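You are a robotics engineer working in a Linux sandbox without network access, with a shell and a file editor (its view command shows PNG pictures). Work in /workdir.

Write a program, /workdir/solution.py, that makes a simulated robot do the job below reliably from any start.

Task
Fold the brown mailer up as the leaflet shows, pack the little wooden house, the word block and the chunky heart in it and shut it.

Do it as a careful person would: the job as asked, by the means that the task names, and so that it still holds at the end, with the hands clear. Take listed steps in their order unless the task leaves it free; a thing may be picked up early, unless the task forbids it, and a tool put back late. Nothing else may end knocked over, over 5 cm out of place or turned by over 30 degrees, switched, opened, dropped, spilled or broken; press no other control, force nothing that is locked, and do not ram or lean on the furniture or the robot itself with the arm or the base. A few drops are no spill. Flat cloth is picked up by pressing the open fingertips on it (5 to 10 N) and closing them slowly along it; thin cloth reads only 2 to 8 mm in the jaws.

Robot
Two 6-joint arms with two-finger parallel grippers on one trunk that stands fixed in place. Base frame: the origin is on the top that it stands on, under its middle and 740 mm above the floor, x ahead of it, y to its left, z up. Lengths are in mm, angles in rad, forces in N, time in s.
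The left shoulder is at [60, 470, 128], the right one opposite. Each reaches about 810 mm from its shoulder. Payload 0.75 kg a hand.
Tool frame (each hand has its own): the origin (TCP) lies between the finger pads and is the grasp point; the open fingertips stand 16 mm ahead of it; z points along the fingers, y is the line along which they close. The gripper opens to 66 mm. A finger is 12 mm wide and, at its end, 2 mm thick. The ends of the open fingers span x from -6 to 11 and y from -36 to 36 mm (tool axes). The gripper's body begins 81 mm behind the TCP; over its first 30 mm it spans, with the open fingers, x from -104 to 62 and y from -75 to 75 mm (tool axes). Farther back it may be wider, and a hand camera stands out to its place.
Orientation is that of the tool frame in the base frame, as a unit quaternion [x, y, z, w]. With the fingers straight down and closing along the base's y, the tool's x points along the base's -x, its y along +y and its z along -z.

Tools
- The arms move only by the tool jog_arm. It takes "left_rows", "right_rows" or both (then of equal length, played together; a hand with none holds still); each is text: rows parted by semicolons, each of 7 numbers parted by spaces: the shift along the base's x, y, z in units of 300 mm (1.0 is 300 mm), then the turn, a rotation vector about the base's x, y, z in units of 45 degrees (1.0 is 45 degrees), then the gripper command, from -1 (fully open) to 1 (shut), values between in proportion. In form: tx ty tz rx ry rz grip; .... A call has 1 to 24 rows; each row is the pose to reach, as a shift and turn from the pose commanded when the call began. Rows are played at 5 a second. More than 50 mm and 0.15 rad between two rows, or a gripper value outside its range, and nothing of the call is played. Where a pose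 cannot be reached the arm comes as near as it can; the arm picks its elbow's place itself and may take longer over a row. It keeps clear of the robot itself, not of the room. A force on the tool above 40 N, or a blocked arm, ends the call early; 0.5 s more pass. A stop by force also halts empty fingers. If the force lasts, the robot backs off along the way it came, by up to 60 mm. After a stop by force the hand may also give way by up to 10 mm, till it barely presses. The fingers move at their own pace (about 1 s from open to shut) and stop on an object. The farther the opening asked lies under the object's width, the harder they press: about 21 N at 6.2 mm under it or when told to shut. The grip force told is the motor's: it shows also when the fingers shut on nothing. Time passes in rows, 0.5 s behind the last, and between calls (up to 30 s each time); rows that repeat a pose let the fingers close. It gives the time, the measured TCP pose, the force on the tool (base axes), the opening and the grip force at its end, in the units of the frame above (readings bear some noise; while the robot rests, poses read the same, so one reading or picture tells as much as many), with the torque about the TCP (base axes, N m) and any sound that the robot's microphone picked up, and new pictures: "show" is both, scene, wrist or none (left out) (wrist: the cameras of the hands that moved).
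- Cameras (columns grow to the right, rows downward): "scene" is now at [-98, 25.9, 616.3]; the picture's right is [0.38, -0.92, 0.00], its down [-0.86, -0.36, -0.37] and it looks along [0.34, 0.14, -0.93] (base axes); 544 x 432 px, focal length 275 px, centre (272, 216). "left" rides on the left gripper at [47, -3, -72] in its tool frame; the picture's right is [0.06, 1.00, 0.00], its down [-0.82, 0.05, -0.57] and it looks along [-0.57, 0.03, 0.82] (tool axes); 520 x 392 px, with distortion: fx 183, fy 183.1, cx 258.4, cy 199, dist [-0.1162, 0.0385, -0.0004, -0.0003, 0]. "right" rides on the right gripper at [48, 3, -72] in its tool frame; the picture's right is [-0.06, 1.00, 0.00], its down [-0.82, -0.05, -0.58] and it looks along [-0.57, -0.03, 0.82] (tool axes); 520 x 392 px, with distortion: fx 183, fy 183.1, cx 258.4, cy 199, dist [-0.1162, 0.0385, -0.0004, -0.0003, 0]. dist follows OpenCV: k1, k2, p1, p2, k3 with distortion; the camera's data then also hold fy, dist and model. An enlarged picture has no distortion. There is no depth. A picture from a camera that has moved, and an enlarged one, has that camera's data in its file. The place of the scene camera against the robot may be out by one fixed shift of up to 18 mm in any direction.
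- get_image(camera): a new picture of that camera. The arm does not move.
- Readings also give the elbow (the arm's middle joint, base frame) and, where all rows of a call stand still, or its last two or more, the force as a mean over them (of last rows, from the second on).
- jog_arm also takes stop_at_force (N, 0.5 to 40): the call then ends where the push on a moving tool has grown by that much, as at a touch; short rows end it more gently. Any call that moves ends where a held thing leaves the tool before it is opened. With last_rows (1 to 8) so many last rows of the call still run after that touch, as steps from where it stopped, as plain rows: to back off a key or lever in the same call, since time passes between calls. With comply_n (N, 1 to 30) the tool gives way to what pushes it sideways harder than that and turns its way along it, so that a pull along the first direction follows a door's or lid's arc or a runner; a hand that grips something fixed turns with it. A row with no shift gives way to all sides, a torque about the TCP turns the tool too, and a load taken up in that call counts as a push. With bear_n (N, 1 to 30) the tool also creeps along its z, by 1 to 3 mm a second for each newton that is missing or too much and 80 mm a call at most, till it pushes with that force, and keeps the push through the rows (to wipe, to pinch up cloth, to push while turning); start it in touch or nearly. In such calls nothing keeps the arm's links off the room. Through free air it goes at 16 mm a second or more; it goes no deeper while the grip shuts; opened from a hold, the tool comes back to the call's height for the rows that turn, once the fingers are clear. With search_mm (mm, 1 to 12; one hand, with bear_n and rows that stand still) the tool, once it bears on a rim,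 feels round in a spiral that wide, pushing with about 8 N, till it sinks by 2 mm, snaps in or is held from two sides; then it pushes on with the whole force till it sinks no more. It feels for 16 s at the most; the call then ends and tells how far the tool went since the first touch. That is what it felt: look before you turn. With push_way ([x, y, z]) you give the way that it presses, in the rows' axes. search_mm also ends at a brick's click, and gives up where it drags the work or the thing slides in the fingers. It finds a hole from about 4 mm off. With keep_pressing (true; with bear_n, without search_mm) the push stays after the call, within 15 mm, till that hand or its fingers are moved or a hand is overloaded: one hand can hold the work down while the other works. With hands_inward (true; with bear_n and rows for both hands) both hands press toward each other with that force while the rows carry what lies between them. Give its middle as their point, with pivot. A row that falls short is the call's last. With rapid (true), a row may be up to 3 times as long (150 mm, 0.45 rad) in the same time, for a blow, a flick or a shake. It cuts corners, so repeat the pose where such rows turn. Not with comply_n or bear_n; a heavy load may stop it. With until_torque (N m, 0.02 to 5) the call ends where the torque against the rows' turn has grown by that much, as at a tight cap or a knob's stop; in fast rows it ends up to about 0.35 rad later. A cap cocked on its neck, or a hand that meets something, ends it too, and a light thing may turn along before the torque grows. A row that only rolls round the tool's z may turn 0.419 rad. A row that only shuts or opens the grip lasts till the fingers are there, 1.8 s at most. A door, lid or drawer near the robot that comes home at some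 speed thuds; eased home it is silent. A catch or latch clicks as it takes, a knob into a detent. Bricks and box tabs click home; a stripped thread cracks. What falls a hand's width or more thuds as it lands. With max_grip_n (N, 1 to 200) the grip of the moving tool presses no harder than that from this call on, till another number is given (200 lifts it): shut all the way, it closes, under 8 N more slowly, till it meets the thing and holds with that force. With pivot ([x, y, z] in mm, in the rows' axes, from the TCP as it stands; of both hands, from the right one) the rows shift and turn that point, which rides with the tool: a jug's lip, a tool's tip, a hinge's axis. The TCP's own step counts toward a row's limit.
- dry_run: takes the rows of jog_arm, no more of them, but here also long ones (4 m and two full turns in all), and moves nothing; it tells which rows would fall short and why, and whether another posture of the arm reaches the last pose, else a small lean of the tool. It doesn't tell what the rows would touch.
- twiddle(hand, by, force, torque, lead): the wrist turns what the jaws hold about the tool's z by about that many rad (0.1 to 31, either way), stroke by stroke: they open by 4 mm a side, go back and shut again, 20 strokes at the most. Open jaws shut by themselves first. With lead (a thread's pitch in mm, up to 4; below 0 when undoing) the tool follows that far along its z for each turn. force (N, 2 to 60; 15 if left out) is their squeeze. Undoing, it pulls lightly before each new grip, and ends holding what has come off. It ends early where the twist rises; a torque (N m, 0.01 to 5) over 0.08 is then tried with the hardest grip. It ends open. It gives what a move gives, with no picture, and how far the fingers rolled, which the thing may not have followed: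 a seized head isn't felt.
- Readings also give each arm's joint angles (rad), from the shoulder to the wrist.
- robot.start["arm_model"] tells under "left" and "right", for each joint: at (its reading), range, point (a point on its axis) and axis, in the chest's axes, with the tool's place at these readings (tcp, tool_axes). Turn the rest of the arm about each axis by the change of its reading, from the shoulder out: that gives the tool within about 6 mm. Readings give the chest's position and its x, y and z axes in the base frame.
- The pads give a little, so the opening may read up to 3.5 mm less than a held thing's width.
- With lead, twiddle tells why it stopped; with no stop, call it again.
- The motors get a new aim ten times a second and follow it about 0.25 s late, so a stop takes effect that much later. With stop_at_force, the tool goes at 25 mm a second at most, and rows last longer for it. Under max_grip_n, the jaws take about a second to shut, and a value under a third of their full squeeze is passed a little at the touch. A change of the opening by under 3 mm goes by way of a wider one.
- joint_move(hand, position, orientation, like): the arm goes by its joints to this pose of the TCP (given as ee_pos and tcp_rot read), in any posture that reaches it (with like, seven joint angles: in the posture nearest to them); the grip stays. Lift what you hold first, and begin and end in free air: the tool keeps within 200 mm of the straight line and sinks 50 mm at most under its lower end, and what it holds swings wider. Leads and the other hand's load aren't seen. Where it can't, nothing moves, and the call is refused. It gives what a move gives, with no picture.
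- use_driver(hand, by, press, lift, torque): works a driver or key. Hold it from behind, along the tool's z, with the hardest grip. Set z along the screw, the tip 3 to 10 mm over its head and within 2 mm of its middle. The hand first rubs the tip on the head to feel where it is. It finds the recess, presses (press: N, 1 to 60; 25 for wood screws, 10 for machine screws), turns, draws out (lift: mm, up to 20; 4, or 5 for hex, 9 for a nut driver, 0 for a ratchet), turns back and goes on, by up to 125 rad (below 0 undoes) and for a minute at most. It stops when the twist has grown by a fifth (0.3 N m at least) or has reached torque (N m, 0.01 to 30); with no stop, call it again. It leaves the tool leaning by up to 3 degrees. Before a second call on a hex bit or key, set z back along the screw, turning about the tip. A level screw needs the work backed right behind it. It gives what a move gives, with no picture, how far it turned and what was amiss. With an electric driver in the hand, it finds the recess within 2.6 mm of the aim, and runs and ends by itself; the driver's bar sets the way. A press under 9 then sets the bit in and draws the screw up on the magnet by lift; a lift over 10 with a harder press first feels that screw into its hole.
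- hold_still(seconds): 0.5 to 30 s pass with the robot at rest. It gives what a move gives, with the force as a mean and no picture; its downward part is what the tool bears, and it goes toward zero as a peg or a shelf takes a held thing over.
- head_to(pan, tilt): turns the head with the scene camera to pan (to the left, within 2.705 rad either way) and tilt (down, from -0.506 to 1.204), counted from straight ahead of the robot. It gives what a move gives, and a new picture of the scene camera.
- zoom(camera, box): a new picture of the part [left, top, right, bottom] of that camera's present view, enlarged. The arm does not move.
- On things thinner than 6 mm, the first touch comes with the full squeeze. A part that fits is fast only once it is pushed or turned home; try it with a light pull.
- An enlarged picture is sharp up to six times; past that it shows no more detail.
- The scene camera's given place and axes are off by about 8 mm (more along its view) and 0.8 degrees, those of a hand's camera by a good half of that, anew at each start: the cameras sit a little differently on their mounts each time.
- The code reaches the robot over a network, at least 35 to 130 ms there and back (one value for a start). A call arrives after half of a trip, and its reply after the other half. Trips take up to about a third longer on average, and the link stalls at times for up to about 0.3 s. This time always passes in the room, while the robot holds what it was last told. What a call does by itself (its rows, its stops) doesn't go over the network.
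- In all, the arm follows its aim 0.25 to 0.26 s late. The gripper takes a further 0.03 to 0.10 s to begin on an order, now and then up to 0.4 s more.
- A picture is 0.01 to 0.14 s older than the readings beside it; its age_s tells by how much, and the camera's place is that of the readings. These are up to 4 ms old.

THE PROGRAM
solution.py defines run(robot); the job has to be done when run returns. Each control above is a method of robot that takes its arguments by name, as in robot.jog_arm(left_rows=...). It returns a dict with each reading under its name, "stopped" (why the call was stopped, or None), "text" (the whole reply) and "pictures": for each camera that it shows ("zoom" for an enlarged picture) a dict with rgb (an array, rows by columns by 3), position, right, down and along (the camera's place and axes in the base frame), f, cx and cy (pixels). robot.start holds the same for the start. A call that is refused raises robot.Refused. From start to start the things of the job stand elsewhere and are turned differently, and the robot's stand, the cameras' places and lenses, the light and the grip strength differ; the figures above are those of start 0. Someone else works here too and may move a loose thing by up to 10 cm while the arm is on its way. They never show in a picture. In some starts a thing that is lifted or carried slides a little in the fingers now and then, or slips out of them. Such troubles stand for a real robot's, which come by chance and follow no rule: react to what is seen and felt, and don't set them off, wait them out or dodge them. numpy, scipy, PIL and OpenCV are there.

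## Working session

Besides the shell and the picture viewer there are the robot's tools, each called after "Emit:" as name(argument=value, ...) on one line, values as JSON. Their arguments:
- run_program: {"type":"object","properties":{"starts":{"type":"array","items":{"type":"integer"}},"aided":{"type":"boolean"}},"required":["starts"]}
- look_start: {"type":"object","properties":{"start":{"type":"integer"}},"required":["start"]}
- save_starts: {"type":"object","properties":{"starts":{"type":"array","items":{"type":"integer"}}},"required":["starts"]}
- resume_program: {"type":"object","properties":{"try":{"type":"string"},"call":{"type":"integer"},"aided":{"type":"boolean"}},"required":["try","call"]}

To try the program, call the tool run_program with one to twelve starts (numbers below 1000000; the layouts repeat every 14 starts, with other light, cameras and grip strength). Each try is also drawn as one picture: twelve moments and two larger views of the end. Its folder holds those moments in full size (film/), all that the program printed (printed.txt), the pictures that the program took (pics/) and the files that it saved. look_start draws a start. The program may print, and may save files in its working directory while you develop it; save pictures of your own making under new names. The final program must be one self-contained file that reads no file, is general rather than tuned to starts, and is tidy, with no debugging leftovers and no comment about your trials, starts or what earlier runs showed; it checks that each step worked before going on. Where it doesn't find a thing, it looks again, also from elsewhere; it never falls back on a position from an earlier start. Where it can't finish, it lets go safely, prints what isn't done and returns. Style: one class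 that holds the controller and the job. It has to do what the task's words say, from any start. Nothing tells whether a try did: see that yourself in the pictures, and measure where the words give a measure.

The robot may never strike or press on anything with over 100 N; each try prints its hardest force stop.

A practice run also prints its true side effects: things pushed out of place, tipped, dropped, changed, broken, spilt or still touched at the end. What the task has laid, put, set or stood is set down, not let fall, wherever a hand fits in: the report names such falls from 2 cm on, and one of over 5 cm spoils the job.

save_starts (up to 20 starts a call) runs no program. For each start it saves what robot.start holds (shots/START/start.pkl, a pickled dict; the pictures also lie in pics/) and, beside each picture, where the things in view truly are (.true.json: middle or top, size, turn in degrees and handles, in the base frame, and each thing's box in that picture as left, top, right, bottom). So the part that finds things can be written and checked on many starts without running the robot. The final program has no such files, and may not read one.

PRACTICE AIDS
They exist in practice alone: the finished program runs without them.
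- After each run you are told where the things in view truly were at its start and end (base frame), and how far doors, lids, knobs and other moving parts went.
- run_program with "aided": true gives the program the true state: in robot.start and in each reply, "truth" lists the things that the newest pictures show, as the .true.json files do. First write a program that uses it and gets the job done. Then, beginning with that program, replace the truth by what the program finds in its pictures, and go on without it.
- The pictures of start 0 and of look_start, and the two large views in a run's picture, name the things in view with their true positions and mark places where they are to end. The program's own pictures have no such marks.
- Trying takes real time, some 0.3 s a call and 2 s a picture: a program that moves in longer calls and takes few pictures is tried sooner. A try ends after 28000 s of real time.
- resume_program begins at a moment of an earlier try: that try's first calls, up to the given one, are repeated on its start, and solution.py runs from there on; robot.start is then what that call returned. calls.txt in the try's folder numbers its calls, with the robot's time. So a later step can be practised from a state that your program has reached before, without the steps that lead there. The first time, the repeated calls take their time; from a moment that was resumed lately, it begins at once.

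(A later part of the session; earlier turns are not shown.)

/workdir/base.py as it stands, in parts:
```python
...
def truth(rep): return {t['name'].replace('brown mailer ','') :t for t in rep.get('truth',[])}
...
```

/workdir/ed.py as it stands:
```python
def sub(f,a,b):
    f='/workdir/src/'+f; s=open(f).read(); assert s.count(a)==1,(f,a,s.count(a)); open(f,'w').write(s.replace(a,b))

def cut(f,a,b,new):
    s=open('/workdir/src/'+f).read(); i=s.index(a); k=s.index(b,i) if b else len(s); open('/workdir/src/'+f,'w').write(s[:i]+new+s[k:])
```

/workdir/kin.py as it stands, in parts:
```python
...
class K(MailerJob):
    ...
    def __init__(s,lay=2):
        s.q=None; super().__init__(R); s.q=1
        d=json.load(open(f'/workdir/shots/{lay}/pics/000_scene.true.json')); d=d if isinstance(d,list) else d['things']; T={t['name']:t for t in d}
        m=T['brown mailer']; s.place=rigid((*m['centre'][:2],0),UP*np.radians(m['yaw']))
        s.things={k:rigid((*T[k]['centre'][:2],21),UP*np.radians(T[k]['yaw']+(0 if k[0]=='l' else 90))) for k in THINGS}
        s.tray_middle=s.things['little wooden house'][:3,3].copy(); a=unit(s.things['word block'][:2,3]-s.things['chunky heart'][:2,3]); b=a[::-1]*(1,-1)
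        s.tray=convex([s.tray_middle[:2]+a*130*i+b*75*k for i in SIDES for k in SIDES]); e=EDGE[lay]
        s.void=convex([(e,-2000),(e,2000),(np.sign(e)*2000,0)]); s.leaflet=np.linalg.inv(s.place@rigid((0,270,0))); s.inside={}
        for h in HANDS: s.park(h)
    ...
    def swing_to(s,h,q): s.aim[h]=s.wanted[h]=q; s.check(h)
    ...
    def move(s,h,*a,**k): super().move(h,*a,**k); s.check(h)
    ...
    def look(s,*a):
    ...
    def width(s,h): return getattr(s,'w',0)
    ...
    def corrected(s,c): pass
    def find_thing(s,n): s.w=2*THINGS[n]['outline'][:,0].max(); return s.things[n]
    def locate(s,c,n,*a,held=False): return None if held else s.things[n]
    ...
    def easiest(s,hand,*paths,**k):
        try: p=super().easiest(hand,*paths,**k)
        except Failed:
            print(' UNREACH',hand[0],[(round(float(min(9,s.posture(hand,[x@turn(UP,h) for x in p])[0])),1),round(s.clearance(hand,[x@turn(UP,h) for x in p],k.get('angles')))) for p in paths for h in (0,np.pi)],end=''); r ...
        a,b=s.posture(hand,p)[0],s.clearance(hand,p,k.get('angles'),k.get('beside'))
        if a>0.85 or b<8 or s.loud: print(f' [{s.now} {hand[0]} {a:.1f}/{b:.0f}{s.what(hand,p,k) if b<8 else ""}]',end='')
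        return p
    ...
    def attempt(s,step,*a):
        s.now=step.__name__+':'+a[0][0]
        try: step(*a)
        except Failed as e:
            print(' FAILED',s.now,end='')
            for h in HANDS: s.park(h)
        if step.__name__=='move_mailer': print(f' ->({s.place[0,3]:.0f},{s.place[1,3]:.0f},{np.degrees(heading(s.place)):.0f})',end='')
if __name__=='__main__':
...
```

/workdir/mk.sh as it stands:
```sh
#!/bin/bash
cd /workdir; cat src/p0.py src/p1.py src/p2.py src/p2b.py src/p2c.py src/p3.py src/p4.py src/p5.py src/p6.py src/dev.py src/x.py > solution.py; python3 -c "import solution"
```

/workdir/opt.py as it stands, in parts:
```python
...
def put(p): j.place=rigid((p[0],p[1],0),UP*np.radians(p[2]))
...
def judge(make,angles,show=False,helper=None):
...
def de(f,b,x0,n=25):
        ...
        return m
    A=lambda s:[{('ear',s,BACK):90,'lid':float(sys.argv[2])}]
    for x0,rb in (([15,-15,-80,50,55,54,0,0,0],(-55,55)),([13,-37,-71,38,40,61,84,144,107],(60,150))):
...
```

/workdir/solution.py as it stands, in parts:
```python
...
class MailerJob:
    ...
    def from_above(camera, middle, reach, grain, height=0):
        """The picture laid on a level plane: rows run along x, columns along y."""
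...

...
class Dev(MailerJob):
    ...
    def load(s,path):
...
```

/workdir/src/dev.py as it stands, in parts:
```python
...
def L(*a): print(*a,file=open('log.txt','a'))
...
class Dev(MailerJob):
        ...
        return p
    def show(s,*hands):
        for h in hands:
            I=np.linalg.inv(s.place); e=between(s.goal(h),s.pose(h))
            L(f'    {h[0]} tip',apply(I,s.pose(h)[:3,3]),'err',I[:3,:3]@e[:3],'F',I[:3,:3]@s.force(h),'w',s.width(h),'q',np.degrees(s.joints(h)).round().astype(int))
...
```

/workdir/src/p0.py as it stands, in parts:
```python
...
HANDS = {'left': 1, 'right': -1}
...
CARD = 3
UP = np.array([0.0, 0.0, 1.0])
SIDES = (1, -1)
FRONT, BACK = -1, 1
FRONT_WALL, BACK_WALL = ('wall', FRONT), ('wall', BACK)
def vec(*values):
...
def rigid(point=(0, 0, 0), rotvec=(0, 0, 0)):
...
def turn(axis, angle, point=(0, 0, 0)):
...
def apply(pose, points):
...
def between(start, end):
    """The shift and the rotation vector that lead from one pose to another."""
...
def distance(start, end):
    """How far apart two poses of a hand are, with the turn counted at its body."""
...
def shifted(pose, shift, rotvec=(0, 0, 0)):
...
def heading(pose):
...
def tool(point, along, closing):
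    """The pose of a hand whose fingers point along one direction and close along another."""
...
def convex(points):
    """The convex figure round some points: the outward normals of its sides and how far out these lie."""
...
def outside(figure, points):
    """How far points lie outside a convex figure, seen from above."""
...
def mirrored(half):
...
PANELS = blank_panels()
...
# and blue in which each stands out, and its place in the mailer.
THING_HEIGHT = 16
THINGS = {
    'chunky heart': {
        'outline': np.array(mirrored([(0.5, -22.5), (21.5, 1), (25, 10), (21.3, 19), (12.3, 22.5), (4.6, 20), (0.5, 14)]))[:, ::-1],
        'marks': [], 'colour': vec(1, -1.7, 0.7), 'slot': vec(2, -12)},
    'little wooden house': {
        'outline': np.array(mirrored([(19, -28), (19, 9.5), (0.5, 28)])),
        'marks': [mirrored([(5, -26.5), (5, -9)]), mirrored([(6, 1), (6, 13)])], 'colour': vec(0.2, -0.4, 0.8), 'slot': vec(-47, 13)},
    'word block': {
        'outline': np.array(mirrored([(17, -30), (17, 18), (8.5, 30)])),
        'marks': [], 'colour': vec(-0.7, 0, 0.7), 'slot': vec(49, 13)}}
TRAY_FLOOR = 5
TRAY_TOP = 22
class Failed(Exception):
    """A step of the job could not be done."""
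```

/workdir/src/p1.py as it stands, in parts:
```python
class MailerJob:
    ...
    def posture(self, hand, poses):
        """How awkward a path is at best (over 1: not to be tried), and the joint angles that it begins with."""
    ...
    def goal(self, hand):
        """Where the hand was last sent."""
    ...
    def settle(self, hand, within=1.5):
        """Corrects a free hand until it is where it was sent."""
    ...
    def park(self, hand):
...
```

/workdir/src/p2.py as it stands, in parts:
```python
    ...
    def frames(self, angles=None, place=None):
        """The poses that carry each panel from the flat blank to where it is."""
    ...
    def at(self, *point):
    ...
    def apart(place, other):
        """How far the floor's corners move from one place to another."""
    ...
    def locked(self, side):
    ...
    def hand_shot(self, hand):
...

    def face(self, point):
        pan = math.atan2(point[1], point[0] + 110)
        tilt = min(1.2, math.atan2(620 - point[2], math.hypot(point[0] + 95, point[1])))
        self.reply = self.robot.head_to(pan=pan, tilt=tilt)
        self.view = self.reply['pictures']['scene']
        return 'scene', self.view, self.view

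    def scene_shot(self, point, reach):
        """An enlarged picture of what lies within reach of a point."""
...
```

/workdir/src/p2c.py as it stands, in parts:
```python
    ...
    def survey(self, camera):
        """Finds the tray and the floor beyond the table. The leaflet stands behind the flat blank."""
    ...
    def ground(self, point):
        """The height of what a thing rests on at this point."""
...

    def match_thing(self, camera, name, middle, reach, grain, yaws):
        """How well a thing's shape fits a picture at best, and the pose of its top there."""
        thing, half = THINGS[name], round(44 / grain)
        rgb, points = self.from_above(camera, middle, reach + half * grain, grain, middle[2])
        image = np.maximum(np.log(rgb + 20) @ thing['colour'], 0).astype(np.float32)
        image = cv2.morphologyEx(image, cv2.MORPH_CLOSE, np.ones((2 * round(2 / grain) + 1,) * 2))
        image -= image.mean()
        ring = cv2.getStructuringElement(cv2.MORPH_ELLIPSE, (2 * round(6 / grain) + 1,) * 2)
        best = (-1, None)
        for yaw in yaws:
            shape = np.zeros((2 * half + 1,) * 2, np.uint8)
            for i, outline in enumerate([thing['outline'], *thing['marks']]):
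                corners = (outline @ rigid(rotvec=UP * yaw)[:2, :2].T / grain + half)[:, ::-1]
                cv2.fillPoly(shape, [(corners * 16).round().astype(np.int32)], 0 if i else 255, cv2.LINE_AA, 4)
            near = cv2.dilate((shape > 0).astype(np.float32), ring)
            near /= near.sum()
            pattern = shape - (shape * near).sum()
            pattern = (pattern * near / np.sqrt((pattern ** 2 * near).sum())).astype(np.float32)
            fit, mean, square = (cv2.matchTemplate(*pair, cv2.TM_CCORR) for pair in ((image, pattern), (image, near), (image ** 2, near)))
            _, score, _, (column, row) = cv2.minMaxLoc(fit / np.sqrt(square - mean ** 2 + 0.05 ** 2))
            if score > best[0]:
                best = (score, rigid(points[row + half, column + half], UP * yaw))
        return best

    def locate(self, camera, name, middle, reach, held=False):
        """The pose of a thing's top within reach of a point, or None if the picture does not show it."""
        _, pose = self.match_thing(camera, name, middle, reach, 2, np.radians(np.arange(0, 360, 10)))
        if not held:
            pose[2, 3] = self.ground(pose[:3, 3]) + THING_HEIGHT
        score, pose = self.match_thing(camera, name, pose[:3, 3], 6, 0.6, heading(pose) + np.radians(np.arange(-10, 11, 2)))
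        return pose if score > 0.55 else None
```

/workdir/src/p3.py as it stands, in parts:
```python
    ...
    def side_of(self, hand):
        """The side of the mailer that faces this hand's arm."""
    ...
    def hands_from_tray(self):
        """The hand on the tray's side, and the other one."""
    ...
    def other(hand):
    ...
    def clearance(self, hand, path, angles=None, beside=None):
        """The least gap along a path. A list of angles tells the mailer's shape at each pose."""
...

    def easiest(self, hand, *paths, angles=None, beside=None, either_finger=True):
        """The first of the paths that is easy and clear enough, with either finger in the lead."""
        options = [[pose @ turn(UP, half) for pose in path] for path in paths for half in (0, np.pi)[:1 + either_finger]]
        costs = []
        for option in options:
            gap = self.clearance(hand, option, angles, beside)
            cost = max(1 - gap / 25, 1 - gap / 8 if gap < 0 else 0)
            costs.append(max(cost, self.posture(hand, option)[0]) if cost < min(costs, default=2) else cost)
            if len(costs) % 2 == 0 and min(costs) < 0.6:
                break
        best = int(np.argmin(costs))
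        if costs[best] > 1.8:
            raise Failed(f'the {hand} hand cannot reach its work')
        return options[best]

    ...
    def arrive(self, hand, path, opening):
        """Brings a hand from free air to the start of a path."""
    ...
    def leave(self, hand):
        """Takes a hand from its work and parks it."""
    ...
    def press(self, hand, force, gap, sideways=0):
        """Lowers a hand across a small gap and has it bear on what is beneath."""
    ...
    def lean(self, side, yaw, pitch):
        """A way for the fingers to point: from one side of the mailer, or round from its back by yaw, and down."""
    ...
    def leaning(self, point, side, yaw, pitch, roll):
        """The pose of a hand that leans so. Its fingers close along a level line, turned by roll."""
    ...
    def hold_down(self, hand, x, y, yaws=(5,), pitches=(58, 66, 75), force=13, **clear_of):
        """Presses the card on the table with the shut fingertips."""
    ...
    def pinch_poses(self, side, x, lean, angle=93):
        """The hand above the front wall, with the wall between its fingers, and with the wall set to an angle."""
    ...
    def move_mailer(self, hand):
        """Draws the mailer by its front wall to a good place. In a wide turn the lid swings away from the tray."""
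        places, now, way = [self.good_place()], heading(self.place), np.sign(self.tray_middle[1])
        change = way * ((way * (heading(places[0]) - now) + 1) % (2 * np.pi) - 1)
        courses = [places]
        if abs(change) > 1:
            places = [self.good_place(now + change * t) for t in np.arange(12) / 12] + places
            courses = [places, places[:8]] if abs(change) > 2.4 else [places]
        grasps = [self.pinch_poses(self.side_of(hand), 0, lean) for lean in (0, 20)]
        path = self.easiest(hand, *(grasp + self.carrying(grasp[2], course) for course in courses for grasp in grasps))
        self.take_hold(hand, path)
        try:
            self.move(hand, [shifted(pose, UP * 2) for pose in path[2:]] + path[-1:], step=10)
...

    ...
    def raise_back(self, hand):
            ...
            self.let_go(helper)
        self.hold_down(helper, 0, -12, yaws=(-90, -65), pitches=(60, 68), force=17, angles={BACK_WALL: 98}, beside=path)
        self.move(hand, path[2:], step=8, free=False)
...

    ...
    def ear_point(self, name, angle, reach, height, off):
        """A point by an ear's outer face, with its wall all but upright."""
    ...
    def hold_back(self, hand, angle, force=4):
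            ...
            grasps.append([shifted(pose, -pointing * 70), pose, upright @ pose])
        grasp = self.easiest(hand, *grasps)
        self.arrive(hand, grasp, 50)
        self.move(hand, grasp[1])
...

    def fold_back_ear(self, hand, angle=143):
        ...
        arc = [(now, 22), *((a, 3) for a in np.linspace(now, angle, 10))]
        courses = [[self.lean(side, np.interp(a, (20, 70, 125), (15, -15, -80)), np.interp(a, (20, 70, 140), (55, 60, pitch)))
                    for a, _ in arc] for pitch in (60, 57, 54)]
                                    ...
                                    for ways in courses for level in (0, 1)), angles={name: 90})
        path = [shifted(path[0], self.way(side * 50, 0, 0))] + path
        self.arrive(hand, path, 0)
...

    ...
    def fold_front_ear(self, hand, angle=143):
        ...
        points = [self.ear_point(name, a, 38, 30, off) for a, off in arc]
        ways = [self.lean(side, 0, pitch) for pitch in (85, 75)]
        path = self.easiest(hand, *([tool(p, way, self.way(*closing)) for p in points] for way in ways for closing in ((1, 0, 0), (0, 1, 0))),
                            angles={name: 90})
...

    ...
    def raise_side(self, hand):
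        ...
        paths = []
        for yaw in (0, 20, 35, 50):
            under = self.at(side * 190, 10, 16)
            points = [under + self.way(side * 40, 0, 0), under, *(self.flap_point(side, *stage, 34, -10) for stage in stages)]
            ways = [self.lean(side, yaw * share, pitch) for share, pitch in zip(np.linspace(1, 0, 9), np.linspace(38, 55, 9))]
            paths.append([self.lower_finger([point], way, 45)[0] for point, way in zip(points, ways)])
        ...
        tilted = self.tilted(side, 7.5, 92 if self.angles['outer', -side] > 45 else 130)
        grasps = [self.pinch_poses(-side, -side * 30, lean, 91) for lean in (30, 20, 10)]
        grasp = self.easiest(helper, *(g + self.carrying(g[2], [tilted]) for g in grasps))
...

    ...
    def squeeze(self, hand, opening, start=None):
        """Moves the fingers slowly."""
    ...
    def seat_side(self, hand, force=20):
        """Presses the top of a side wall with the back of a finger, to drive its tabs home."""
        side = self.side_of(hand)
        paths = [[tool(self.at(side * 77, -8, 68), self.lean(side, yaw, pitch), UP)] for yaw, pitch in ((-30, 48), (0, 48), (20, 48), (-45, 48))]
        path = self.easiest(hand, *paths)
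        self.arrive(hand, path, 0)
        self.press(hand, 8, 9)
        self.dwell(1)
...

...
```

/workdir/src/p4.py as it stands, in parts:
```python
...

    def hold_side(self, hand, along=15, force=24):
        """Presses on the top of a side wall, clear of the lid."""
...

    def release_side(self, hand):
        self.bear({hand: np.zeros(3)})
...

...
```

```bash
cd /workdir && cat t.py; cat trk.py; ls runs/054*/things.pkl | wc -l
```

```text
import pickle,numpy as np,cv2,time
from solution import *
class R: start=pickle.load(open('shots/2/start.pkl','rb'))
j=MailerJob(R); tiles=[]
for i in (0,1,3,4,6,7,10,12):
    cams,th,th2,place,g,tray=pickle.load(open(f'runs/054_start{i}/things.pkl','rb'))
    j.place=place; j.survey(cams['wide'])
    rgb,pts=j.from_above(cams['wide'],(150,0),560,3); im=rgb.astype(np.uint8)
    for f,c in ((j.tray,(255,0,0)),(j.void,(0,0,255)),(j.leaflet,(255,0,255))): im[np.abs(outside(f,pts))<2]=c
    tiles.append(im[::-1,::-1]); line=f'{i}'
    for k,t in th.items():
        for nm,cam,mid,reach,tt in (('w',cams['wide'],vec(150,0,0),450,t),('z',cams['tray'],j.tray_middle,150,t),('h',cams[k],vec(*t['centre']),110,th2[k])):
            t0=time.time(); p=j.locate(cam,k,mid,reach)
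            line+=f" {k[0]}{nm} {j.score:.2f}"+('' if p is None else f" {np.round(p[:2,3]-tt['centre'][:2]).astype(int)}{(np.degrees(math.atan2(p[1,0],p[0,0]))-tt['yaw']+45)%90-45:.0f}")
        # absent: best false match
        j.locate(cams['wide'],k,vec(150,-np.sign(j.tray_middle[1])*200,0),280); line+=f' FP{j.score:.2f}\n  '
    print(line.rstrip())
cv2.imwrite('v/a.png',np.vstack([np.hstack(tiles[:4]),np.hstack(tiles[4:])])[...,::-1])
"""trk.py RUN_START[:n,n]... : offline tracker test on logged looks"""
import pickle,sys,time
from solution import *
class R:
    start=pickle.load(open('/workdir/shots/2/start.pkl','rb'))
class T(MailerJob):
    def scene_shot(s,*a): return s.cam
    def corrected(s,c): return c
for arg in sys.argv[1:]:
    run,_,ns=arg.partition(':'); ns=[int(n) for n in ns.split(',') if n]
    for n,cam,P,A,guess,before,changed in pickle.load(open(f'runs/{run}/log.pkl','rb')):
        if ns and n not in ns: continue
        j=T(R); j.cam=cam; j.place,j.angles=guess[0],dict(guess[1]); t=time.time()
        if isinstance(changed,list): changed={k:(28 if k==FW and guess[1][k]==15 else 125 if k=='tuck' else 112) for k in changed if k[0]!='ear'}
        try: sh=j.look(changed,before)
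        except Failed: sh=-1
        e=between(P,j.place)
        bad=fmt({k:j.angles[k]-v for k,v in A.items() if short(k)[0] not in 'ti' or k=='tuck'},6)
        if bad or sh<0.75 or np.abs(e[:2]).max()>2 or ns: print(run,n,f'{sh:.2f} {time.time()-t:.0f}s',e[:2].round(),round(np.degrees(e[5])),bad,'|',fmt({k:v for k,v in A.items() if abs(j.angles[k]-v)>6 and (short(k)[0] not in 'ti' or k=='tuck')},-1),flush=True)
8
```

```bash
cd /workdir && cat > e_.py <<'E'
from ed import sub,cut
# things
cut('p0.py',"THINGS = {","TRAY_FLOOR",'''THINGS = {
    'little wooden house': {
        'outline': np.array(mirrored([(19, -28), (19, 9.5), (0.5, 28)])),
        'marks': [mirrored([(5, -26.5), (5, -9)]), mirrored([(6, 1), (6, 13)])], 'colour': vec(0.2, -0.4, 0.8), 'slot': vec(-48, 11)},
    'word block': {
        'outline': np.array(mirrored([(17, -30), (17, 18), (8.5, 30)])),
        'marks': [], 'colour': vec(-0.7, 0, 0.7), 'slot': vec(50, 11)},
    'chunky heart': {
        'outline': np.array(mirrored([(0.5, -22.5), (21.5, 1), (25, 10), (21.3, 19), (12.3, 22.5), (4.6, 20), (0.5, 14)]))[:, ::-1],
        'marks': [], 'colour': vec(1, -1.7, 0.7), 'slot': vec(2, -3)}}
''')
cut('p2c.py',"    def match_thing",None,'''    def match_thing(self, camera, name, middle, reach, grain, yaws):
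        """How well a thing's shape, with the sides that face the camera, fits a picture at best, and the pose of its top there."""
        thing, half = THINGS[name], round(50 / grain)
        rgb, points = self.from_above(camera, middle, reach + half * grain, grain, middle[2])
        image = np.maximum(np.log(rgb + 20) @ thing['colour'], 0).astype(np.float32)
        image = cv2.morphologyEx(image, cv2.MORPH_CLOSE, np.ones((2 * round(2 / grain) + 1,) * 2))
        image -= image.mean()
        ring = cv2.getStructuringElement(cv2.MORPH_ELLIPSE, (2 * round(6 / grain) + 1,) * 2)
        sight = camera['position'] - middle
        foot = sight[:2] * THING_HEIGHT / (sight[2] + THING_HEIGHT)
        layers = [(thing['outline'], foot * depth, thing['sides']) for depth in (1, 0.7, 0.35)]
        layers += [(thing['outline'], 0, 1), *((mark, 0, 0) for mark in thing['marks'])]
        best = (-1, None)
        for yaw in yaws:
            shape = np.zeros((2 * half + 1,) * 2, np.uint8)
            for outline, shift, value in layers:
                corners = ((outline @ rigid(rotvec=UP * yaw)[:2, :2].T + shift) / grain + half)[:, ::-1]
                cv2.fillPoly(shape, [(corners * 16).round().astype(np.int32)], 255 * value, cv2.LINE_AA, 4)
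            near = cv2.dilate((shape > 0).astype(np.float32), ring)
            near /= near.sum()
            pattern = shape - (shape * near).sum()
            pattern = (pattern * near / np.sqrt((pattern ** 2 * near).sum())).astype(np.float32)
            fit, mean, square = (cv2.matchTemplate(*pair, cv2.TM_CCORR) for pair in ((image, pattern), (image, near), (image ** 2, near)))
            _, score, _, (column, row) = cv2.minMaxLoc(fit / np.sqrt(square - mean ** 2 + 0.05 ** 2))
            if score > best[0]:
                best = (score, rigid(points[row + half, column + half], UP * yaw))
        return best

    def locate(self, shot, name, middle, reach, held=False):
        """How well a picture shows a thing within reach of a point, and the pose of its top."""
        camera = self.corrected(shot)
        _, pose = self.match_thing(camera, name, middle, reach, 2, np.radians(np.arange(0, 360, 10)))
        if not held:
            pose[2, 3] = self.ground(pose[:3, 3]) + THING_HEIGHT
        return self.match_thing(camera, name, pose[:3, 3], 6, 0.6, heading(pose) + np.radians(np.arange(-10, 11, 2)))
''')
sub('p0.py',"'colour': vec(0.2, -0.4, 0.8),","'colour': vec(0.2, -0.4, 0.8), 'sides': 0,")
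sub('p0.py',"'colour': vec(-0.7, 0, 0.7),","'colour': vec(-0.7, 0, 0.7), 'sides': 0.6,")
sub('p0.py',"'colour': vec(1, -1.7, 0.7),","'colour': vec(1, -1.7, 0.7), 'sides': 1,")
E
python3 e_.py && ./mk.sh && cat > t.py <<'E'
import pickle,numpy as np,cv2,time,sys
from solution import *
class R: start=pickle.load(open('shots/2/start.pkl','rb'))
class T(MailerJob):
    def corrected(s,c): return c
j=T(R)
for k,vs in zip(THINGS,((0,0.25,0.5),(0.01,0.6,1),(0.01,0.7,1))):
  for v in vs:
    THINGS[k]['sides']=v; rows=[]
    for i in (0,1,3,4,6,7,10,12):
        cams,th,th2,place,g,tray=pickle.load(open(f'runs/054_start{i}/things.pkl','rb'))
        j.place=place; j.survey(cams['wide']); t=th[k]; r=[]
        for cam,mid,reach,tt in ((cams['tray'],j.tray_middle,150,t),(cams[k],vec(*t['centre'])+UP*8,110,th2[k])):
            s,p=j.locate(cam,k,mid,reach); r+=[s,np.linalg.norm(p[:2,3]-apply(g,tt['centre'])[:2])]
        r.append(j.locate(cams['wide'],k,vec(150,-np.sign(j.tray_middle[1])*200,18),280)[0]); rows.append(r)
    rows=np.array(rows); np.set_printoptions(precision=2); print(k[-5:],v,'min',rows.min(0),'mean',rows.mean(0),'max',rows.max(0),flush=True)
E
python3 t.py; python3 t4.py 059_start19 532 589_zoom
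```

```text
house 0 min [0.8  0.94 0.84 0.55 0.38] mean [0.82 2.45 0.85 1.91 0.41] max [0.83 4.11 0.86 2.8  0.44]
house 0.25 min [0.81 1.01 0.84 0.91 0.39] mean [0.82 2.38 0.85 1.95 0.43] max [0.83 4.11 0.86 2.8  0.52]
house 0.5 min [0.77 1.01 0.83 1.08 0.38] mean [0.78 2.38 0.84 2.   0.42] max [0.79 4.11 0.85 2.8  0.49]
block 0.01 min [0.77 1.9  0.84 0.55 0.13] mean [0.85 3.97 0.87 4.75 0.23] max [ 0.9   5.57  0.91 29.15  0.29]
block 0.6 min [0.83 0.7  0.83 0.78 0.13] mean [0.88 2.54 0.86 4.75 0.26] max [ 0.9   4.16  0.91 29.15  0.34]
block 1 min [0.78 0.96 0.81 0.48 0.13] mean [0.85 1.51 0.85 4.55 0.27] max [ 0.88  1.83  0.9  29.26  0.34]
heart 0.01 min [0.77 2.02 0.92 0.88 0.06] mean [0.82 3.65 0.93 5.38 0.15] max [ 0.85  5.39  0.94 29.95  0.2 ]
heart 0.7 min [0.88 0.12 0.91 0.39 0.07] mean [0.9  1.95 0.92 5.15 0.16] max [ 0.91  2.88  0.93 29.62  0.21]
heart 1 min [0.86 1.07 0.9  0.44 0.05] mean [0.88 1.77 0.91 5.33 0.15] max [ 0.9   2.23  0.93 30.12  0.19]
little wooden house 0.5234434008598328 [ -9. -13.  19.] 180.0
word block 3.911782198106652e-18 [-76. -41.  19.] 80.0
chunky heart 0.7731043696403503 [ -9. -13.  19.] -50.0
```

```bash
cd /workdir && cat > e_.py <<'E'
from ed import sub,cut
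sub('p0.py'," 'sides': 0,"," 'sides': 0.15,")
sub('p0.py'," 'sides': 0.6,"," 'sides': 0.8,")
sub('p0.py'," 'sides': 1,"," 'sides': 0.8,")
sub('p2c.py','''    def match_thing(''','''    def in_sight(self, camera, points):
        """Which points of a level grid the mailer does not hide from a camera."""
        eye, origin, seen = camera['position'], points[0, 0], np.ones(points.shape[:2], np.float32)
        for name, frame in self.frames().items():
            corners = apply(frame, np.insert(PANELS[name]['outline'], 2, 0, 1))
            if corners[:, 2].max() > origin[2]:
                heights = np.clip(corners[:, 2:], origin[2], eye[2] - 20)
                shadow = eye[:2] + (corners[:, :2] - eye[:2]) * (eye[2] - origin[2]) / (eye[2] - heights)
                cv2.fillPoly(seen, [((shadow - origin[:2]) / (points[1, 0, 0] - origin[0]))[:, ::-1].astype(np.int32)], 0)
        return seen

    def match_thing(''')
sub('p2c.py','''        image -= image.mean()
''','''        image -= image.mean()
        seen = self.in_sight(camera, points)
''')
cut('p2c.py','''            near /= near.sum()
''','''            if score > best''','''            near, shape = near / near.sum(), shape / np.float32(255)
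            share, a, aa, b, bb, ab = (cv2.matchTemplate(seen * image ** i, near * shape ** k, cv2.TM_CCORR) + 1e-6
                                       for i, k in ((0, 0), (1, 0), (2, 0), (0, 1), (0, 2), (1, 1)))
            spread = np.abs((aa - a * a / share + 0.05 ** 2) * (bb - b * b / share)) + 1e-6
            _, score, _, (column, row) = cv2.minMaxLoc((ab - a * b / share) * np.sqrt(np.clip(share * 1.25, 0, 1) / spread))
''')
E
python3 e_.py && ./mk.sh && sed -i 's/for k,vs in zip(THINGS,.*/for k,vs in ((k,[t["sides"]]) for k,t in THINGS.items()):/' t.py && time python3 t.py; python3 t4.py 059_start19 532 589_zoom
```

```text
house 0.15 min [0.82 1.09 0.84 0.91 0.39] mean [0.83 2.43 0.85 1.95 0.44] max [0.84 4.11 0.86 2.8  0.53]
block 0.8 min [0.81 0.97 0.82 0.66 0.13] mean [0.87 2.34 0.86 4.69 0.26] max [ 0.89  4.16  0.91 29.23  0.34]
heart 0.8 min [0.87 0.64 0.91 0.39 0.07] mean [0.9  1.91 0.92 5.21 0.16] max [ 0.91  2.56  0.93 30.12  0.2 ]
little wooden house 0.5202527046203613 [-11. -11.  19.] 170.0
word block 8.064438588917255e-05 [-61.  76.  19.] 10.0
chunky heart 0.8297746777534485 [ -1. -13.  19.] 90.0
real	0m17.963s
user	0m17.889s
sys	0m0.241s
```

```bash
cd /workdir && cat > src/p5.py <<'E'

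    # Packing

    def searches(self):
        """Pictures in which to search for the things, each with a point to search round and how far."""
        middle = self.at(0, 0, CARD + THING_HEIGHT)
        for point, reach in ((middle, 80), (self.tray_middle, 150), (middle, 200), (vec(150, 0, 18), 450)):
            yield self.scene_shot(point, reach + 25), point, reach
        for hand in self.hands_from_tray():
            for point in (middle, vec(120, HANDS[hand] * 230, 18), vec(280, HANDS[hand] * 230, 18)):
                yield self.overview(hand, point), point, 200

    def find_things(self):
        """The poses of the things' tops."""
        best = {name: (0, None) for name in THINGS}
        for count, (shot, point, reach) in enumerate(self.searches()):
            for name, found in best.items():
                if found[0] < 0.75:
                    best[name] = max(found, self.locate(shot, name, point, reach), key=lambda choice: choice[0])
            missing = [name for name, (score, _) in best.items() if score < (LIKENESS if count else 0.75)]
            if not missing:
                return {name: pose for name, (_, pose) in best.items()}
        raise Failed(f'the {missing[0]} was not found')

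    def footprint(self, name, pose):
        """A thing's outline in the mailer's frame."""
        return apply(np.linalg.inv(self.place) @ pose, np.insert(THINGS[name]['outline'], 2, 0, 1))[:, :2]

    @staticmethod
    def free_slot(name, others):
        """The place near a thing's own in which it has most room."""
        outline = THINGS[name]['outline']
        x, y = outline.max(0)
        slots = np.array(list(itertools.product(np.arange(x - 67, 67.1 - x), np.arange(y - 35, 42.1 - y))))
        points = np.array(list(itertools.product(np.linspace(-x, x, 7), np.linspace(-y, y, 7)))) + slots[:, None]
        room = np.min([np.full(len(slots), 9), *(outside(convex(other), points).min(1) for other in others)], 0)
        return slots[np.argmin(np.linalg.norm(slots - THINGS[name]['slot'], axis=1) - 3 * room)]

    def packing_paths(self, hand, name, pose, slot):
        """Ways for the hand to go above a thing, on to it and with it to its slot. Also the thing's pose in the hand."""
        side, pitch = self.side_of(hand), math.radians(np.interp(slot[1], (-13, 13), (13, 25.5)))
        grip = tool(vec(0, 0, -9), vec(0, math.sin(pitch), -math.cos(pitch)), vec(1, 0, 0))
        roll = math.radians(np.interp(abs(slot[0]) + THINGS[name]['outline'][:, 0].max(), (54, 66), (0, 12)))
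        x, y, _ = apply(np.linalg.inv(self.place), pose[:3, 3])
        height = 50 if side * x > 150 else 85
        inside = [self.place @ rigid((side * 150, slot[1], z)) for z in (height, 85)]
        inside += [self.place @ rigid((*slot, z), (0, -np.sign(slot[0]) * roll, 0)) for z in (85, CARD + THING_HEIGHT)]
        paths = []
        for spot, half in itertools.product(((max(abs(x), 250), y), (300, -40), (220, -90)), (0, np.pi)):
            start, spot = pose @ turn(UP, half), self.at(side * spot[0], spot[1], height)
            change = (heading(self.place) - heading(start) + np.pi) % (2 * np.pi) - np.pi
            for way in [change] + [change - math.copysign(2 * np.pi, change)] * (abs(change) > 2.2):
                carry = [shifted(start, UP * (height - start[2, 3]))]
                carry += [rigid(spot, UP * (heading(start) + way * t)) for t in np.linspace(0, 1, 5)]
                for above in (start @ tool(UP * 65, -UP, vec(1, 0, 0)), start @ grip @ rigid((0, 0, -80))):
                    paths.append([above] + [place @ grip for place in (start, *carry, *inside)])
        return paths, np.linalg.inv(grip)

    def pack(self, name, pose, slot):
        """Takes a thing from where it lies and sets it down in the mailer."""
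        hand = min(HANDS, key=lambda h: np.linalg.norm(pose[:3, 3] - self.model[h]['point'][0]))
        size = 2 * THINGS[name]['outline'][:, 0].max()
        for _ in range(4):
            paths, held = self.packing_paths(hand, name, pose, slot)
            path = self.easiest(hand, *paths, either_finger=False)
            if hand in self.busy and np.abs(self.posture(hand, path)[1] - self.wanted[hand]).max() < 0.8:
                self.move(hand, path[0])
            else:
                if hand in self.busy:
                    self.leave(hand)
                self.arrive(hand, path, size + 14)
            before, (score, pose) = pose, self.locate(self.hand_shot(hand), name, pose[:3, 3], 110)
            if score < LIKENESS - 0.07:
                raise Failed(f'the {name} is gone from where it lay')
            if np.linalg.norm(pose[:3, 3] - before[:3, 3]) < 8 and abs(between(before, pose)[5]) < 0.3:
                break
        path[1:3] = [pose @ np.linalg.inv(before) @ step for step in path[1:3]]
        self.move(hand, path[1] @ rigid((0, 0, -22)))
        self.settle(hand)
        self.move(hand, path[1], step=6)
        self.pinch[hand] = (size + 10, 65)
        self.grip(hand, 0)
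        self.check_grip(hand, name)
        try:
            self.set_down(hand, name, path[2:], held)
        except Failed:
            if self.width(hand) > size - 7:
                passed = np.argmin([distance(self.pose(hand), step) for step in path[2:-1]])
                self.move(hand, path[2 + passed:0:-1], free=False)
            raise
        self.squeeze(hand, size + 5, size - 3)
        del self.pinch[hand]
        self.leave_mailer(hand)

    def leave_mailer(self, hand):
        """Lifts a hand out of the mailer and away from the lid, and parks it."""
        self.trail[hand] = []
        above = shifted(self.goal(hand), UP * (78 - self.goal(hand)[2, 3]))
        self.move(hand, [above, shifted(above, self.way(0, -25, 15))], step=8, free=False)
        self.leave(hand)

    def check_grip(self, hand, name):
        if not -7 < self.width(hand) - 2 * THINGS[name]['outline'][:, 0].max() < 5:
            raise Failed(f'the {name} does not sit between the fingers')

    def set_down(self, hand, name, path, held):
        """Carries a thing to the mailer's side, sees how it sits in the fingers and where the mailer is, and lowers it in."""
        self.move(hand, path[:-2])
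        self.check_grip(hand, name)
        place = self.place
        self.look()
        if self.apart(place, self.place) > 30:
            raise Failed('the mailer has been moved')
        shot = self.hand_shot(hand)
        expected = self.pose(hand) @ held
        score, seen = self.locate(shot, name, expected[:3, 3], 16, held=True)
        slid = self.way(0, 1, 0) * (self.way(0, 1, 0) @ (seen - expected)[:3, 3]) * (score > LIKENESS - 0.15)
        *_, side, above, down = (shifted(self.place @ np.linalg.inv(place) @ pose, -slid) for pose in path)
        self.move(hand, [side, above])
        self.settle(hand)
        self.check_grip(hand, name)
        self.move(hand, shifted(down, UP * 18), step=8)
        self.settle(hand)
        self.move(hand, shifted(down, -UP * 1.5), step=3, free=False, push=-UP * 2)

    def slide(self, name, pose, slot):
        """Presses the shut fingertips on a thing in the mailer and draws it to its slot, while the other hand holds the mailer."""
        x, y, _ = apply(np.linalg.inv(self.place), pose[:3, 3])
        hand = max(HANDS, key=lambda h: -self.side_of(h) * x)
        helper, top = self.other(hand), CARD + THING_HEIGHT
        points = [(x, y, 80), (x, y, top + 8), (*slot, top)]
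        ways = [self.way(np.interp(x, (-60, -45, 45, 60), (-0.2, 0, 0, 0.2)), lean, -1) for lean in (0.3, 0.45, 0.15)]
        path = self.easiest(hand, *([tool(self.at(*point), way, self.way(1, 0, 0)) for point in points] for way in ways))
        with contextlib.suppress(Failed):
            self.hold_side(helper, 10, 12, beside=path)
        self.arrive(hand, path, 0)
        self.move(hand, path[1], step=10)
        self.settle(hand)
        self.press(hand, 4, 8)
        self.move(hand, shifted(path[2], UP * (self.goal(hand) - path[2])[2, 3]), step=4, free=False, push=-UP * 4)
        self.leave_mailer(hand)
        if helper in self.busy:
            self.release_side(helper)

    def lies_well(self, name, outlines):
        """Whether a thing is clear of the flaps that are to come in, and of the room that the others still need."""
        low, high = outlines[name].min(0), outlines[name].max(0)
        own = THINGS[name]['slot'][0] + THINGS[name]['outline'][:, 0].max() * vec(-1, 1)
        at_home = low[0] > own[0] - 8 and high[0] < own[1] + 8
        return max(-low[0], high[0]) < 74.5 and low[1] > -42 and (at_home or len(outlines) == len(THINGS))

    def pack_things(self):
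        """Packs until every thing is seen to lie well in the mailer."""
        while True:
            self.look()
            poses = self.find_things()
            outlines = {name: self.footprint(name, pose) for name, pose in poses.items() if self.ground(pose[:3, 3]) == CARD}
            tasks = [(self.slide, name) for name in outlines if not self.lies_well(name, outlines) and self.tries['slide', name] < 3]
            tasks += [(self.pack, name) for name in THINGS if name not in outlines]
            if not tasks:
                return
            step, name = tasks[0]
            if self.tries[step.__name__, name] == 6:
                raise Failed(f'the {name} could not be packed')
            self.tries[step.__name__, name] += 1
            self.attempt(step, name, poses[name], self.free_slot(name, [outlines[other] for other in outlines if other != name]))
E
cat > e_.py <<'E'
from ed import sub,cut
sub('p0.py',"THING_HEIGHT = 16\n","THING_HEIGHT = 16\nLIKENESS = 0.62\n")
sub('p2.py','''    def face(self''','''    def overview(self, hand, point):
        """A picture of a point on the table, from a hand high above it."""
        side = HANDS[hand]
        poses = [tool(vec(*point[:2], 250) + (x, side * y, 0), vec(-x, -side * y, -400), vec(side, 0, 0))
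                 for x in (0, 70) for y in (0, 100)]
        self.busy.append(hand)
        self.swing_to(hand, min((self.posture(hand, [pose]) for pose in poses), key=lambda choice: max(choice[0], 0.8))[1])
        shot = self.hand_shot(hand)
        self.park(hand)
        return shot

    def face(self''')
cut('p4.py','    def hold_side','    def release_side','''    def hold_side(self, hand, along=15, force=24, beside=None):
        """Presses on the top of a side wall, clear of the lid."""
        side = self.side_of(hand)
        paths = [[tool(self.at(side * 86, along, 68), self.lean(side, yaw, 40), UP)] for yaw in (20, 0, -20, -35)]
        self.arrive(hand, self.easiest(hand, *paths, beside=beside), 0)
        self.press(hand, force, 8, self.way(-side * force / 8, 0, 0))

''')
# back ear
cut('p3.py','''        courses = [[self.lean(side, np.interp(a, (20, 70, 125)''','''        path = [shifted(path[0], self.way(side * 50''','''        courses = (((17, -11, -55), (50, 40, 52), (-2, -20, -46)), ((11, -5, -50), (51, 41, 47), (2, -19, -37)),
                   ((9, -22, -53), (44, 46, 52), (79, 143, 134)), ((13, -37, -71), (38, 40, 61), (84, 144, 107)))
        paths = [[self.leaning(self.ear_point(name, a, 40, 18, off), side, *(np.interp(a, (10, 70, 140), part) for part in course))
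                  for a, off in arc] for course in courses]
        path = self.easiest(hand, *paths, angles={name: 90})
''')
sub('p3.py','''        grasp = self.easiest(hand, *grasps)
        self.arrive(hand, grasp, 50)''','''        grasp = self.easiest(hand, *grasps, angles={('wing', side): 90})
        self.arrive(hand, grasp, 50)''')
sub('p3.py','''        ways = [self.lean(side, 0, pitch) for pitch in (85, 75)]
''','''        ways = [self.lean(side, yaw, pitch) for yaw, pitch in ((0, 85), (-40, 82), (0, 75))]
''')
sub('p3.py','''ways = [self.lean(side, yaw * share, pitch) for share, pitch in zip(np.linspace(1, 0, 9), np.linspace(38, 55, 9))]''','''ways = [self.lean(side, *angles) for angles in np.linspace((yaw, 38), (-12, 55), 9)]''')
sub('p3.py','''for yaw in (0, 20, 35, 50):
            under''','''for yaw in (0, 20, 35, 50, -20):
            under''')
sub('p3.py','''grasps = [self.pinch_poses(-side, -side * 30, lean, 91) for lean in (30, 20, 10)]''','''grasps = [self.pinch_poses(-side, -side * x, lean, 91) for x, lean in ((30, 30), (30, 20), (30, 10), (15, 8), (40, -8))]''')
sub('p3.py','''        self.hold_down(helper, 0, -12, yaws=(-90, -65), pitches=(60, 68), force=17, angles={BACK_WALL: 98}, beside=path)''','''        self.hold_down(helper, 0, -2, yaws=(-90, -60, -35), pitches=(68, 75), force=17, angles={BACK_WALL: 103}, beside=path)''')
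sub('p3.py','''        grasps = [self.pinch_poses(self.side_of(hand), 0, lean) for lean in (0, 20)]
''','''        side = self.side_of(hand)
        grasps = [self.pinch_poses(side, 0, lean) for lean in (0, 20)]
        if self.locked(side):
            grasps.append([tool(self.at(side * 84, -8, z), self.lean(side, -90, 65), self.way(1, 0, 0)) for z in (75, 35, 35)])
''')
cut('dev.py','    def locate(','    def show','''    def locate(s,shot,name,middle,reach,**k):
        sc,p=super().locate(shot,name,middle,reach,**k); t=s.robot.truth.get(name)
        if sc>0.55 and reach!=150 or shot[0]!='scene': L('   locate',name[-5:],reach,round(sc,2),(p[:3,3] if reach!=80 else apply(np.linalg.inv(s.place),p[:3,3])).round(),round(np.degrees(heading(p))),'' if t is None or s.gauge is None else f"err {(p[:3,3]-UP*8-apply(s.gauge,t['centre'])).round()} tilt{t.get('tilt')}")
        return sc,p
''')
s=open('/workdir/kin.py').read()
i=s.index("    def find_thing("); k=s.index("    def easiest")
s=s[:i]+'''    def find_things(s): return dict(s.things)
    def locate(s,c,n,*a,held=False): return (0,np.eye(4)) if held else (1,s.things[n])
    def pack(s,n,p,slot): s.w=2*THINGS[n]['outline'][:,0].max(); super().pack(n,p,slot); s.things[n]=s.place@rigid((*slot,19))
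'''+s[k:]
s=s.replace("print(' UNREACH',hand[0],[(round(float(min(9,s.posture(hand,[x@turn(UP,h) for x in p])[0])),1),round(s.clearance(hand,[x@turn(UP,h) for x in p],k.get('angles')))) for p in paths for h in (0,np.pi)],end=''); raise","if s.now not in s.told: s.told.add(s.now); print(' UNREACH',hand[0],*[f\"{min(9,s.posture(hand,[x@turn(UP,h) for x in p])[0]):.1f}/{s.clearance(hand,[x@turn(UP,h) for x in p],k.get('angles'),k.get('beside')):.0f}\" for p in paths[:8] for h in (0,np.pi)[:1+k.get('either_finger',1)]],end='')\n            raise")
s=s.replace("s.inside={}","s.told=set()")
open('/workdir/kin.py','w').write(s)
E
python3 e_.py && ./mk.sh && (python3 kin.py 0 1 2 3 4 5 6 > k1.txt 2>&1 & python3 kin.py 7 8 9 11 12 13 > k2.txt 2>&1; wait); cat k1.txt k2.txt
```

```text
0 : [bend_front:r l 0.7/7 p0b1hand] ->(215,-20,-169) ->(215,-20,-90) [raise_back:r l 0.3/-0 p0b3tuck] [fold_back_ear:l l 0.8/4 p9b0e-f] [fold_back_ear:r r 0.8/7 p8b0e+f] [fold_front_ear:r r 0.3/6 p6b2w+] [pack:l l 0.6/7 p10b0FW] [pack:w l 0.6/7 p10b0FW] [pack:c l 0.4/6 p10b0FW]
1 : ->(215,-20,-90) [raise_back:r l 0.3/-0 p0b3tuck] [fold_back_ear:l l 0.8/4 p9b0e-f] [fold_back_ear:r r 0.8/7 p8b0e+f] [pack:l l 0.6/7 p10b0FW] [pack:w l 0.4/7 p10b0FW] [pack:c l 0.7/6 p10b0FW]
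2 : ->(214,-33,-91) [raise_back:r l 0.3/-0 p0b3tuck] [fold_back_ear:l l 0.9/4 p9b0e-f] [fold_back_ear:r r 0.7/7 p8b0e+f] [fold_front_ear:r r 0.3/6 p6b2w+] [pack:l l 0.5/7 p10b0FW] [pack:w l 0.4/7 p10b0FW] [pack:c l 0.4/6 p10b0FW]
3 : ->(220,-29,-93) [raise_back:r l 0.3/-0 p0b3tuck] [bend_back:r l 0.4/7 p0b1w-] [fold_back_ear:l l 1.0/4 p9b0e-f] [fold_back_ear:r r 0.7/7 p8b0e+f] [fold_front_ear:r r 0.3/6 p6b2w+] [pack:l l 0.4/7 p10b0FW] [pack:w l 0.5/7 p10b0FW] [pack:c l 0.6/6 p10b0FW]
4 : ->(214,-40,-88) [raise_back:r l 0.3/-0 p0b3tuck] [fold_back_ear:l l 0.9/7 p8b0e-f] [fold_back_ear:r r 0.8/7 p8b0e+f] [fold_front_ear:r r 0.3/6 p6b2w+] [pack:l l 0.5/7 p10b0FW] [pack:w l 0.7/7 p10b0FW] [pack:c l 0.4/6 p10b0FW]
5 : ->(215,-20,-178) ->(215,-20,-90) [raise_back:r l 0.3/-0 p0b3tuck] [fold_back_ear:l l 0.8/4 p9b0e-f] [fold_back_ear:r r 0.8/7 p8b0e+f] [fold_front_ear:r r 0.3/6 p6b2w+] [pack:l l 0.6/7 p10b0FW] [pack:w l 0.6/7 p10b0FW] [pack:c l 0.4/6 p10b0FW]
6 : ->(215,-20,-90) [raise_back:r l 0.3/-0 p0b3tuck] [fold_back_ear:l l 0.8/4 p9b0e-f] [fold_back_ear:r r 0.8/7 p8b0e+f] [pack:l l 0.6/7 p10b0FW] [pack:w l 0.4/7 p10b0FW] [pack:c l 0.7/6 p10b0FW]
7 : ->(215,-20,-171) ->(200,-30,-91) [raise_back:r l 0.3/-0 p0b3tuck] [fold_back_ear:l l 0.8/4 p9b0e-f] [fold_back_ear:r r 0.7/7 p8b0e+f] [fold_front_ear:r r 0.3/6 p6b2w+] [pack:l l 0.6/7 p10b0FW] [pack:w l 0.5/7 p10b0FW] [pack:c l 0.6/6 p10b0FW]
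8 : ->(215,-20,-175) ->(215,-63,-91) [raise_back:r l 0.4/-0 p0b3tuck] [fold_back_ear:l l 1.1/4 p9b0e-f] [fold_back_ear:r r 0.7/7 p8b0e+f] [fold_front_ear:r r 0.3/6 p6b2w+] ->(215,-20,-90) [pack:l l 0.5/7 p10b0FW] [pack:w l 0.6/7 p10b0FW] [pack:c l 0.4/6 p10b0FW]
9 : ->(211,-84,-93) [raise_back:r l 0.4/-0 p0b3tuck] [fold_back_ear:l l 1.4/4 p9b0e-f] [fold_back_ear:r r 0.6/7 p8b0e+f] [fold_front_ear:r r 0.3/6 p6b2w+] ->(215,-20,-90) [pack:l l 0.5/7 p10b0FW] [pack:w l 0.5/7 p10b0FW] [pack:c l 0.4/6 p10b0FW]
11 : ->(215,-20,-178) ->(223,-75,-94) [raise_back:r l 0.4/-0 p0b3tuck] [fold_back_ear:l l 0.6/3 p6b0e-f] [fold_back_ear:r r 0.6/7 p8b0e+f] [fold_front_ear:r r 0.3/6 p6b2w+] ->(215,-20,-90) [pack:l l 0.6/7 p10b0FW] [pack:w l 0.4/7 p10b0FW] [pack:c l 0.7/-4 p10b0FW]
12 : ->(205,-64,-90) [raise_back:r l 0.4/-0 p0b3tuck] [fold_back_ear:l l 1.0/7 p8b0e-f] [fold_back_ear:r r 0.7/7 p8b0e+f] [fold_front_ear:r r 0.3/6 p6b2w+] ->(205,-20,-90) [pack:l l 0.6/7 p10b0FW] [pack:w l 0.9/7 p10b0FW] [pack:c l 0.5/6 p10b0FW]
13 : [bend_front:r l 0.6/7 p0b1hand] ->(209,-60,-107) [raise_back:r l 0.3/-0 p0b3tuck] [fold_back_ear:l l 1.8/3 p6b0e-f] !limit l [23, -16, 147, -108, -32, 218] [fold_front_ear:l l 0.3/6 p6b2w-] ->(215,-20,-90) [pack:l l 0.5/7 p10b0FW] [pack:w l 0.4/7 p10b0FW] [pack:c l 0.4/6 p10b0FW]
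```

```bash
cd /workdir && python3 - <<'E'
s=open('kin.py').read()
s=s.replace("        if step.__name__=='move_mailer'","        if step.__name__[:4]=='bend':\n            for k in SIDES: s.angles['ear',k,FRONT if step.__name__[5]=='f' else BACK]=-13\n        if step.__name__=='move_mailer'")
s=s.replace("a>0.85 or b<8 or","a>0.95 or b<5.5 or")
open('kin.py','w').write(s)
s=open('opt.py').read()
i=s.index("    A=lambda s:[{('ear',s,BACK):90,")
s=s[:i]+'''    A=lambda s:[{('ear',s,BACK):90}]
    for x0,rb in (([11,-5,-50,51,41,47,2,-19,-37],(-55,55)),([13,-37,-71,38,40,61,84,144,107],(60,150))):
        x0=np.array(x0,float)
        def f(x):
            put((209,-62,-107)); s=j.side_of('left'); p=make(x)(s); g=min(j.clearance('left',p,A(s)[0]),20)
            if g<0: return 3-g/10
            return 1-g/15+max(0.7,min(3,j.posture('left',p[::2])[0]))
        x=de(f,[(0,35),(-45,10),(-100,-35),(38,62),(38,66),(40,70)]+[rb]*3,x0,30); print(x); judge(make(x),A,True)
if sys.argv[1]=='hold':
    j.angles.update({FRONT_WALL:88,('ear',1,FRONT):-10,('ear',-1,FRONT):-10})
    A=lambda s:[{BACK_WALL:a} for a in (104,90,60)]
    def make(x): return lambda side:[j.leaning(j.at(side*x[0],x[1],z),side,*x[2:]) for z in (11,1)]
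    for rb in ((-60,60),(60,180),(-180,-60)):
      for yb in ((-110,-45),(-45,30)):
        x=de(lambda x:judge(make(x),A)+abs(x[0])*0.002-x[1]*0.002,[(-30,50),(-20,20),yb,(50,85),rb],None,10); print(x); judge(make(x),A,True)
'''
open('opt.py','w').write(s)
E
(python3 opt.py ear > k1.txt 2>&1 &  python3 opt.py hold > k2.txt 2>&1; wait); cat k1.txt k2.txt
```

```text
[ 15. -30. -58.  45.  54.  54. -49.  -6. -54.]
gap 10.1 [3.0, 0.68, 0.77, 3.0, 3.0, 1.18, 3.0, 3.0]  p7b1w-
[  6. -15. -45.  41.  60.  54.  77.  84.  90.]
gap 10.9 [0.68, 0.6, 0.54, 3.0, 1.25, 3.0, 3.0, 0.98]  p9b1e-f
[-11. -15. -89.  71. -59.]
gap -2.8 [0.28, 0.3, 0.39, 0.34, 3.0, 0.3, 0.27, 3.0]  p0b0FW
[ -4.  19. -42.  71.  48.]
gap -8.0 [0.26, 0.28, 0.31, 0.26, 0.26, 0.26, 0.29, 0.26]  p0b4tuck
[  5.  15. -96.  62. 135.]
gap -2.1 [0.4, 0.35, 0.4, 0.67, 0.32, 0.36, 0.27, 0.42]  p0b0FW
[ 37. -20. -29.  67. 175.]
gap -7.7 [0.48, 0.74, 0.66, 0.41, 0.52, 0.35, 0.51, 0.9]  p0b1w-
[   0.   -3. -105.   71. -152.]
gap -1.5 [0.3, 0.34, 0.44, 0.32, 0.31, 0.26, 0.32, 0.5]  p0b0FW
[   9.  -17.  -40.   74. -167.]
gap -1.9 [0.32, 0.36, 0.35, 0.48, 0.27, 0.29, 0.3, 0.31]  p0b0FW
```

```bash
cd /workdir && cat > e_.py <<'E'
from ed import sub,cut
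sub('p3.py','''self.hold_down(helper, 0, -2, yaws=(-90, -60, -35), pitches=(68, 75), force=17, angles={BACK_WALL: 103}, beside=path)''','''self.hold_down(helper, 0, 4, yaws=(-90, -100, -70), pitches=(70, 74), force=17, angles={BACK_WALL: 94}, beside=path)''')
sub('p3.py','''((9, -22, -53), (44, 46, 52), (79, 143, 134)),''','''((6, -15, -45), (41, 60, 54), (77, 84, 90)),''')
E
python3 e_.py && ./mk.sh && (python3 kin.py 0 3 8 9 > k1.txt 2>&1 & python3 kin.py 11 12 13 10 > k2.txt 2>&1; wait); cat k1.txt k2.txt
```

```text
0 : ->(215,-20,-169) ->(215,-20,-90)
3 : ->(220,-29,-93)
8 : ->(215,-20,-175) ->(215,-63,-91) ->(215,-20,-90)
9 : ->(211,-84,-93) ->(215,-20,-90)
11 : ->(215,-20,-178) ->(223,-75,-94) ->(215,-20,-90) [pack:c l 0.7/-4 p10b0FW]
12 : ->(205,-64,-90) ->(205,-20,-90)
13 : ->(209,-60,-107) ->(215,-20,-90)
10 : ->(156,37,-124) UNREACH l 0.2/-28 0.2/-49 FAILED raise_back:l FAILED raise_back:l [raise_back:r r 0.7/-2 room] ->(215,42,-88) UNREACH l 0.7/-113 0.7/-113 0.4/-97 0.4/-108 0.3/-69 0.3/-99 FAILED bend_back:l FAILED bend_back:l UNREACH r 9.0/-107 9.0/-90 9.0/-104 9.0/-79 0.9/-92 0.9/-59 FAILED bend_back:r FAILED bend_back:l FAILED bend_back:r GAVE UP bend_back did not succeed
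```

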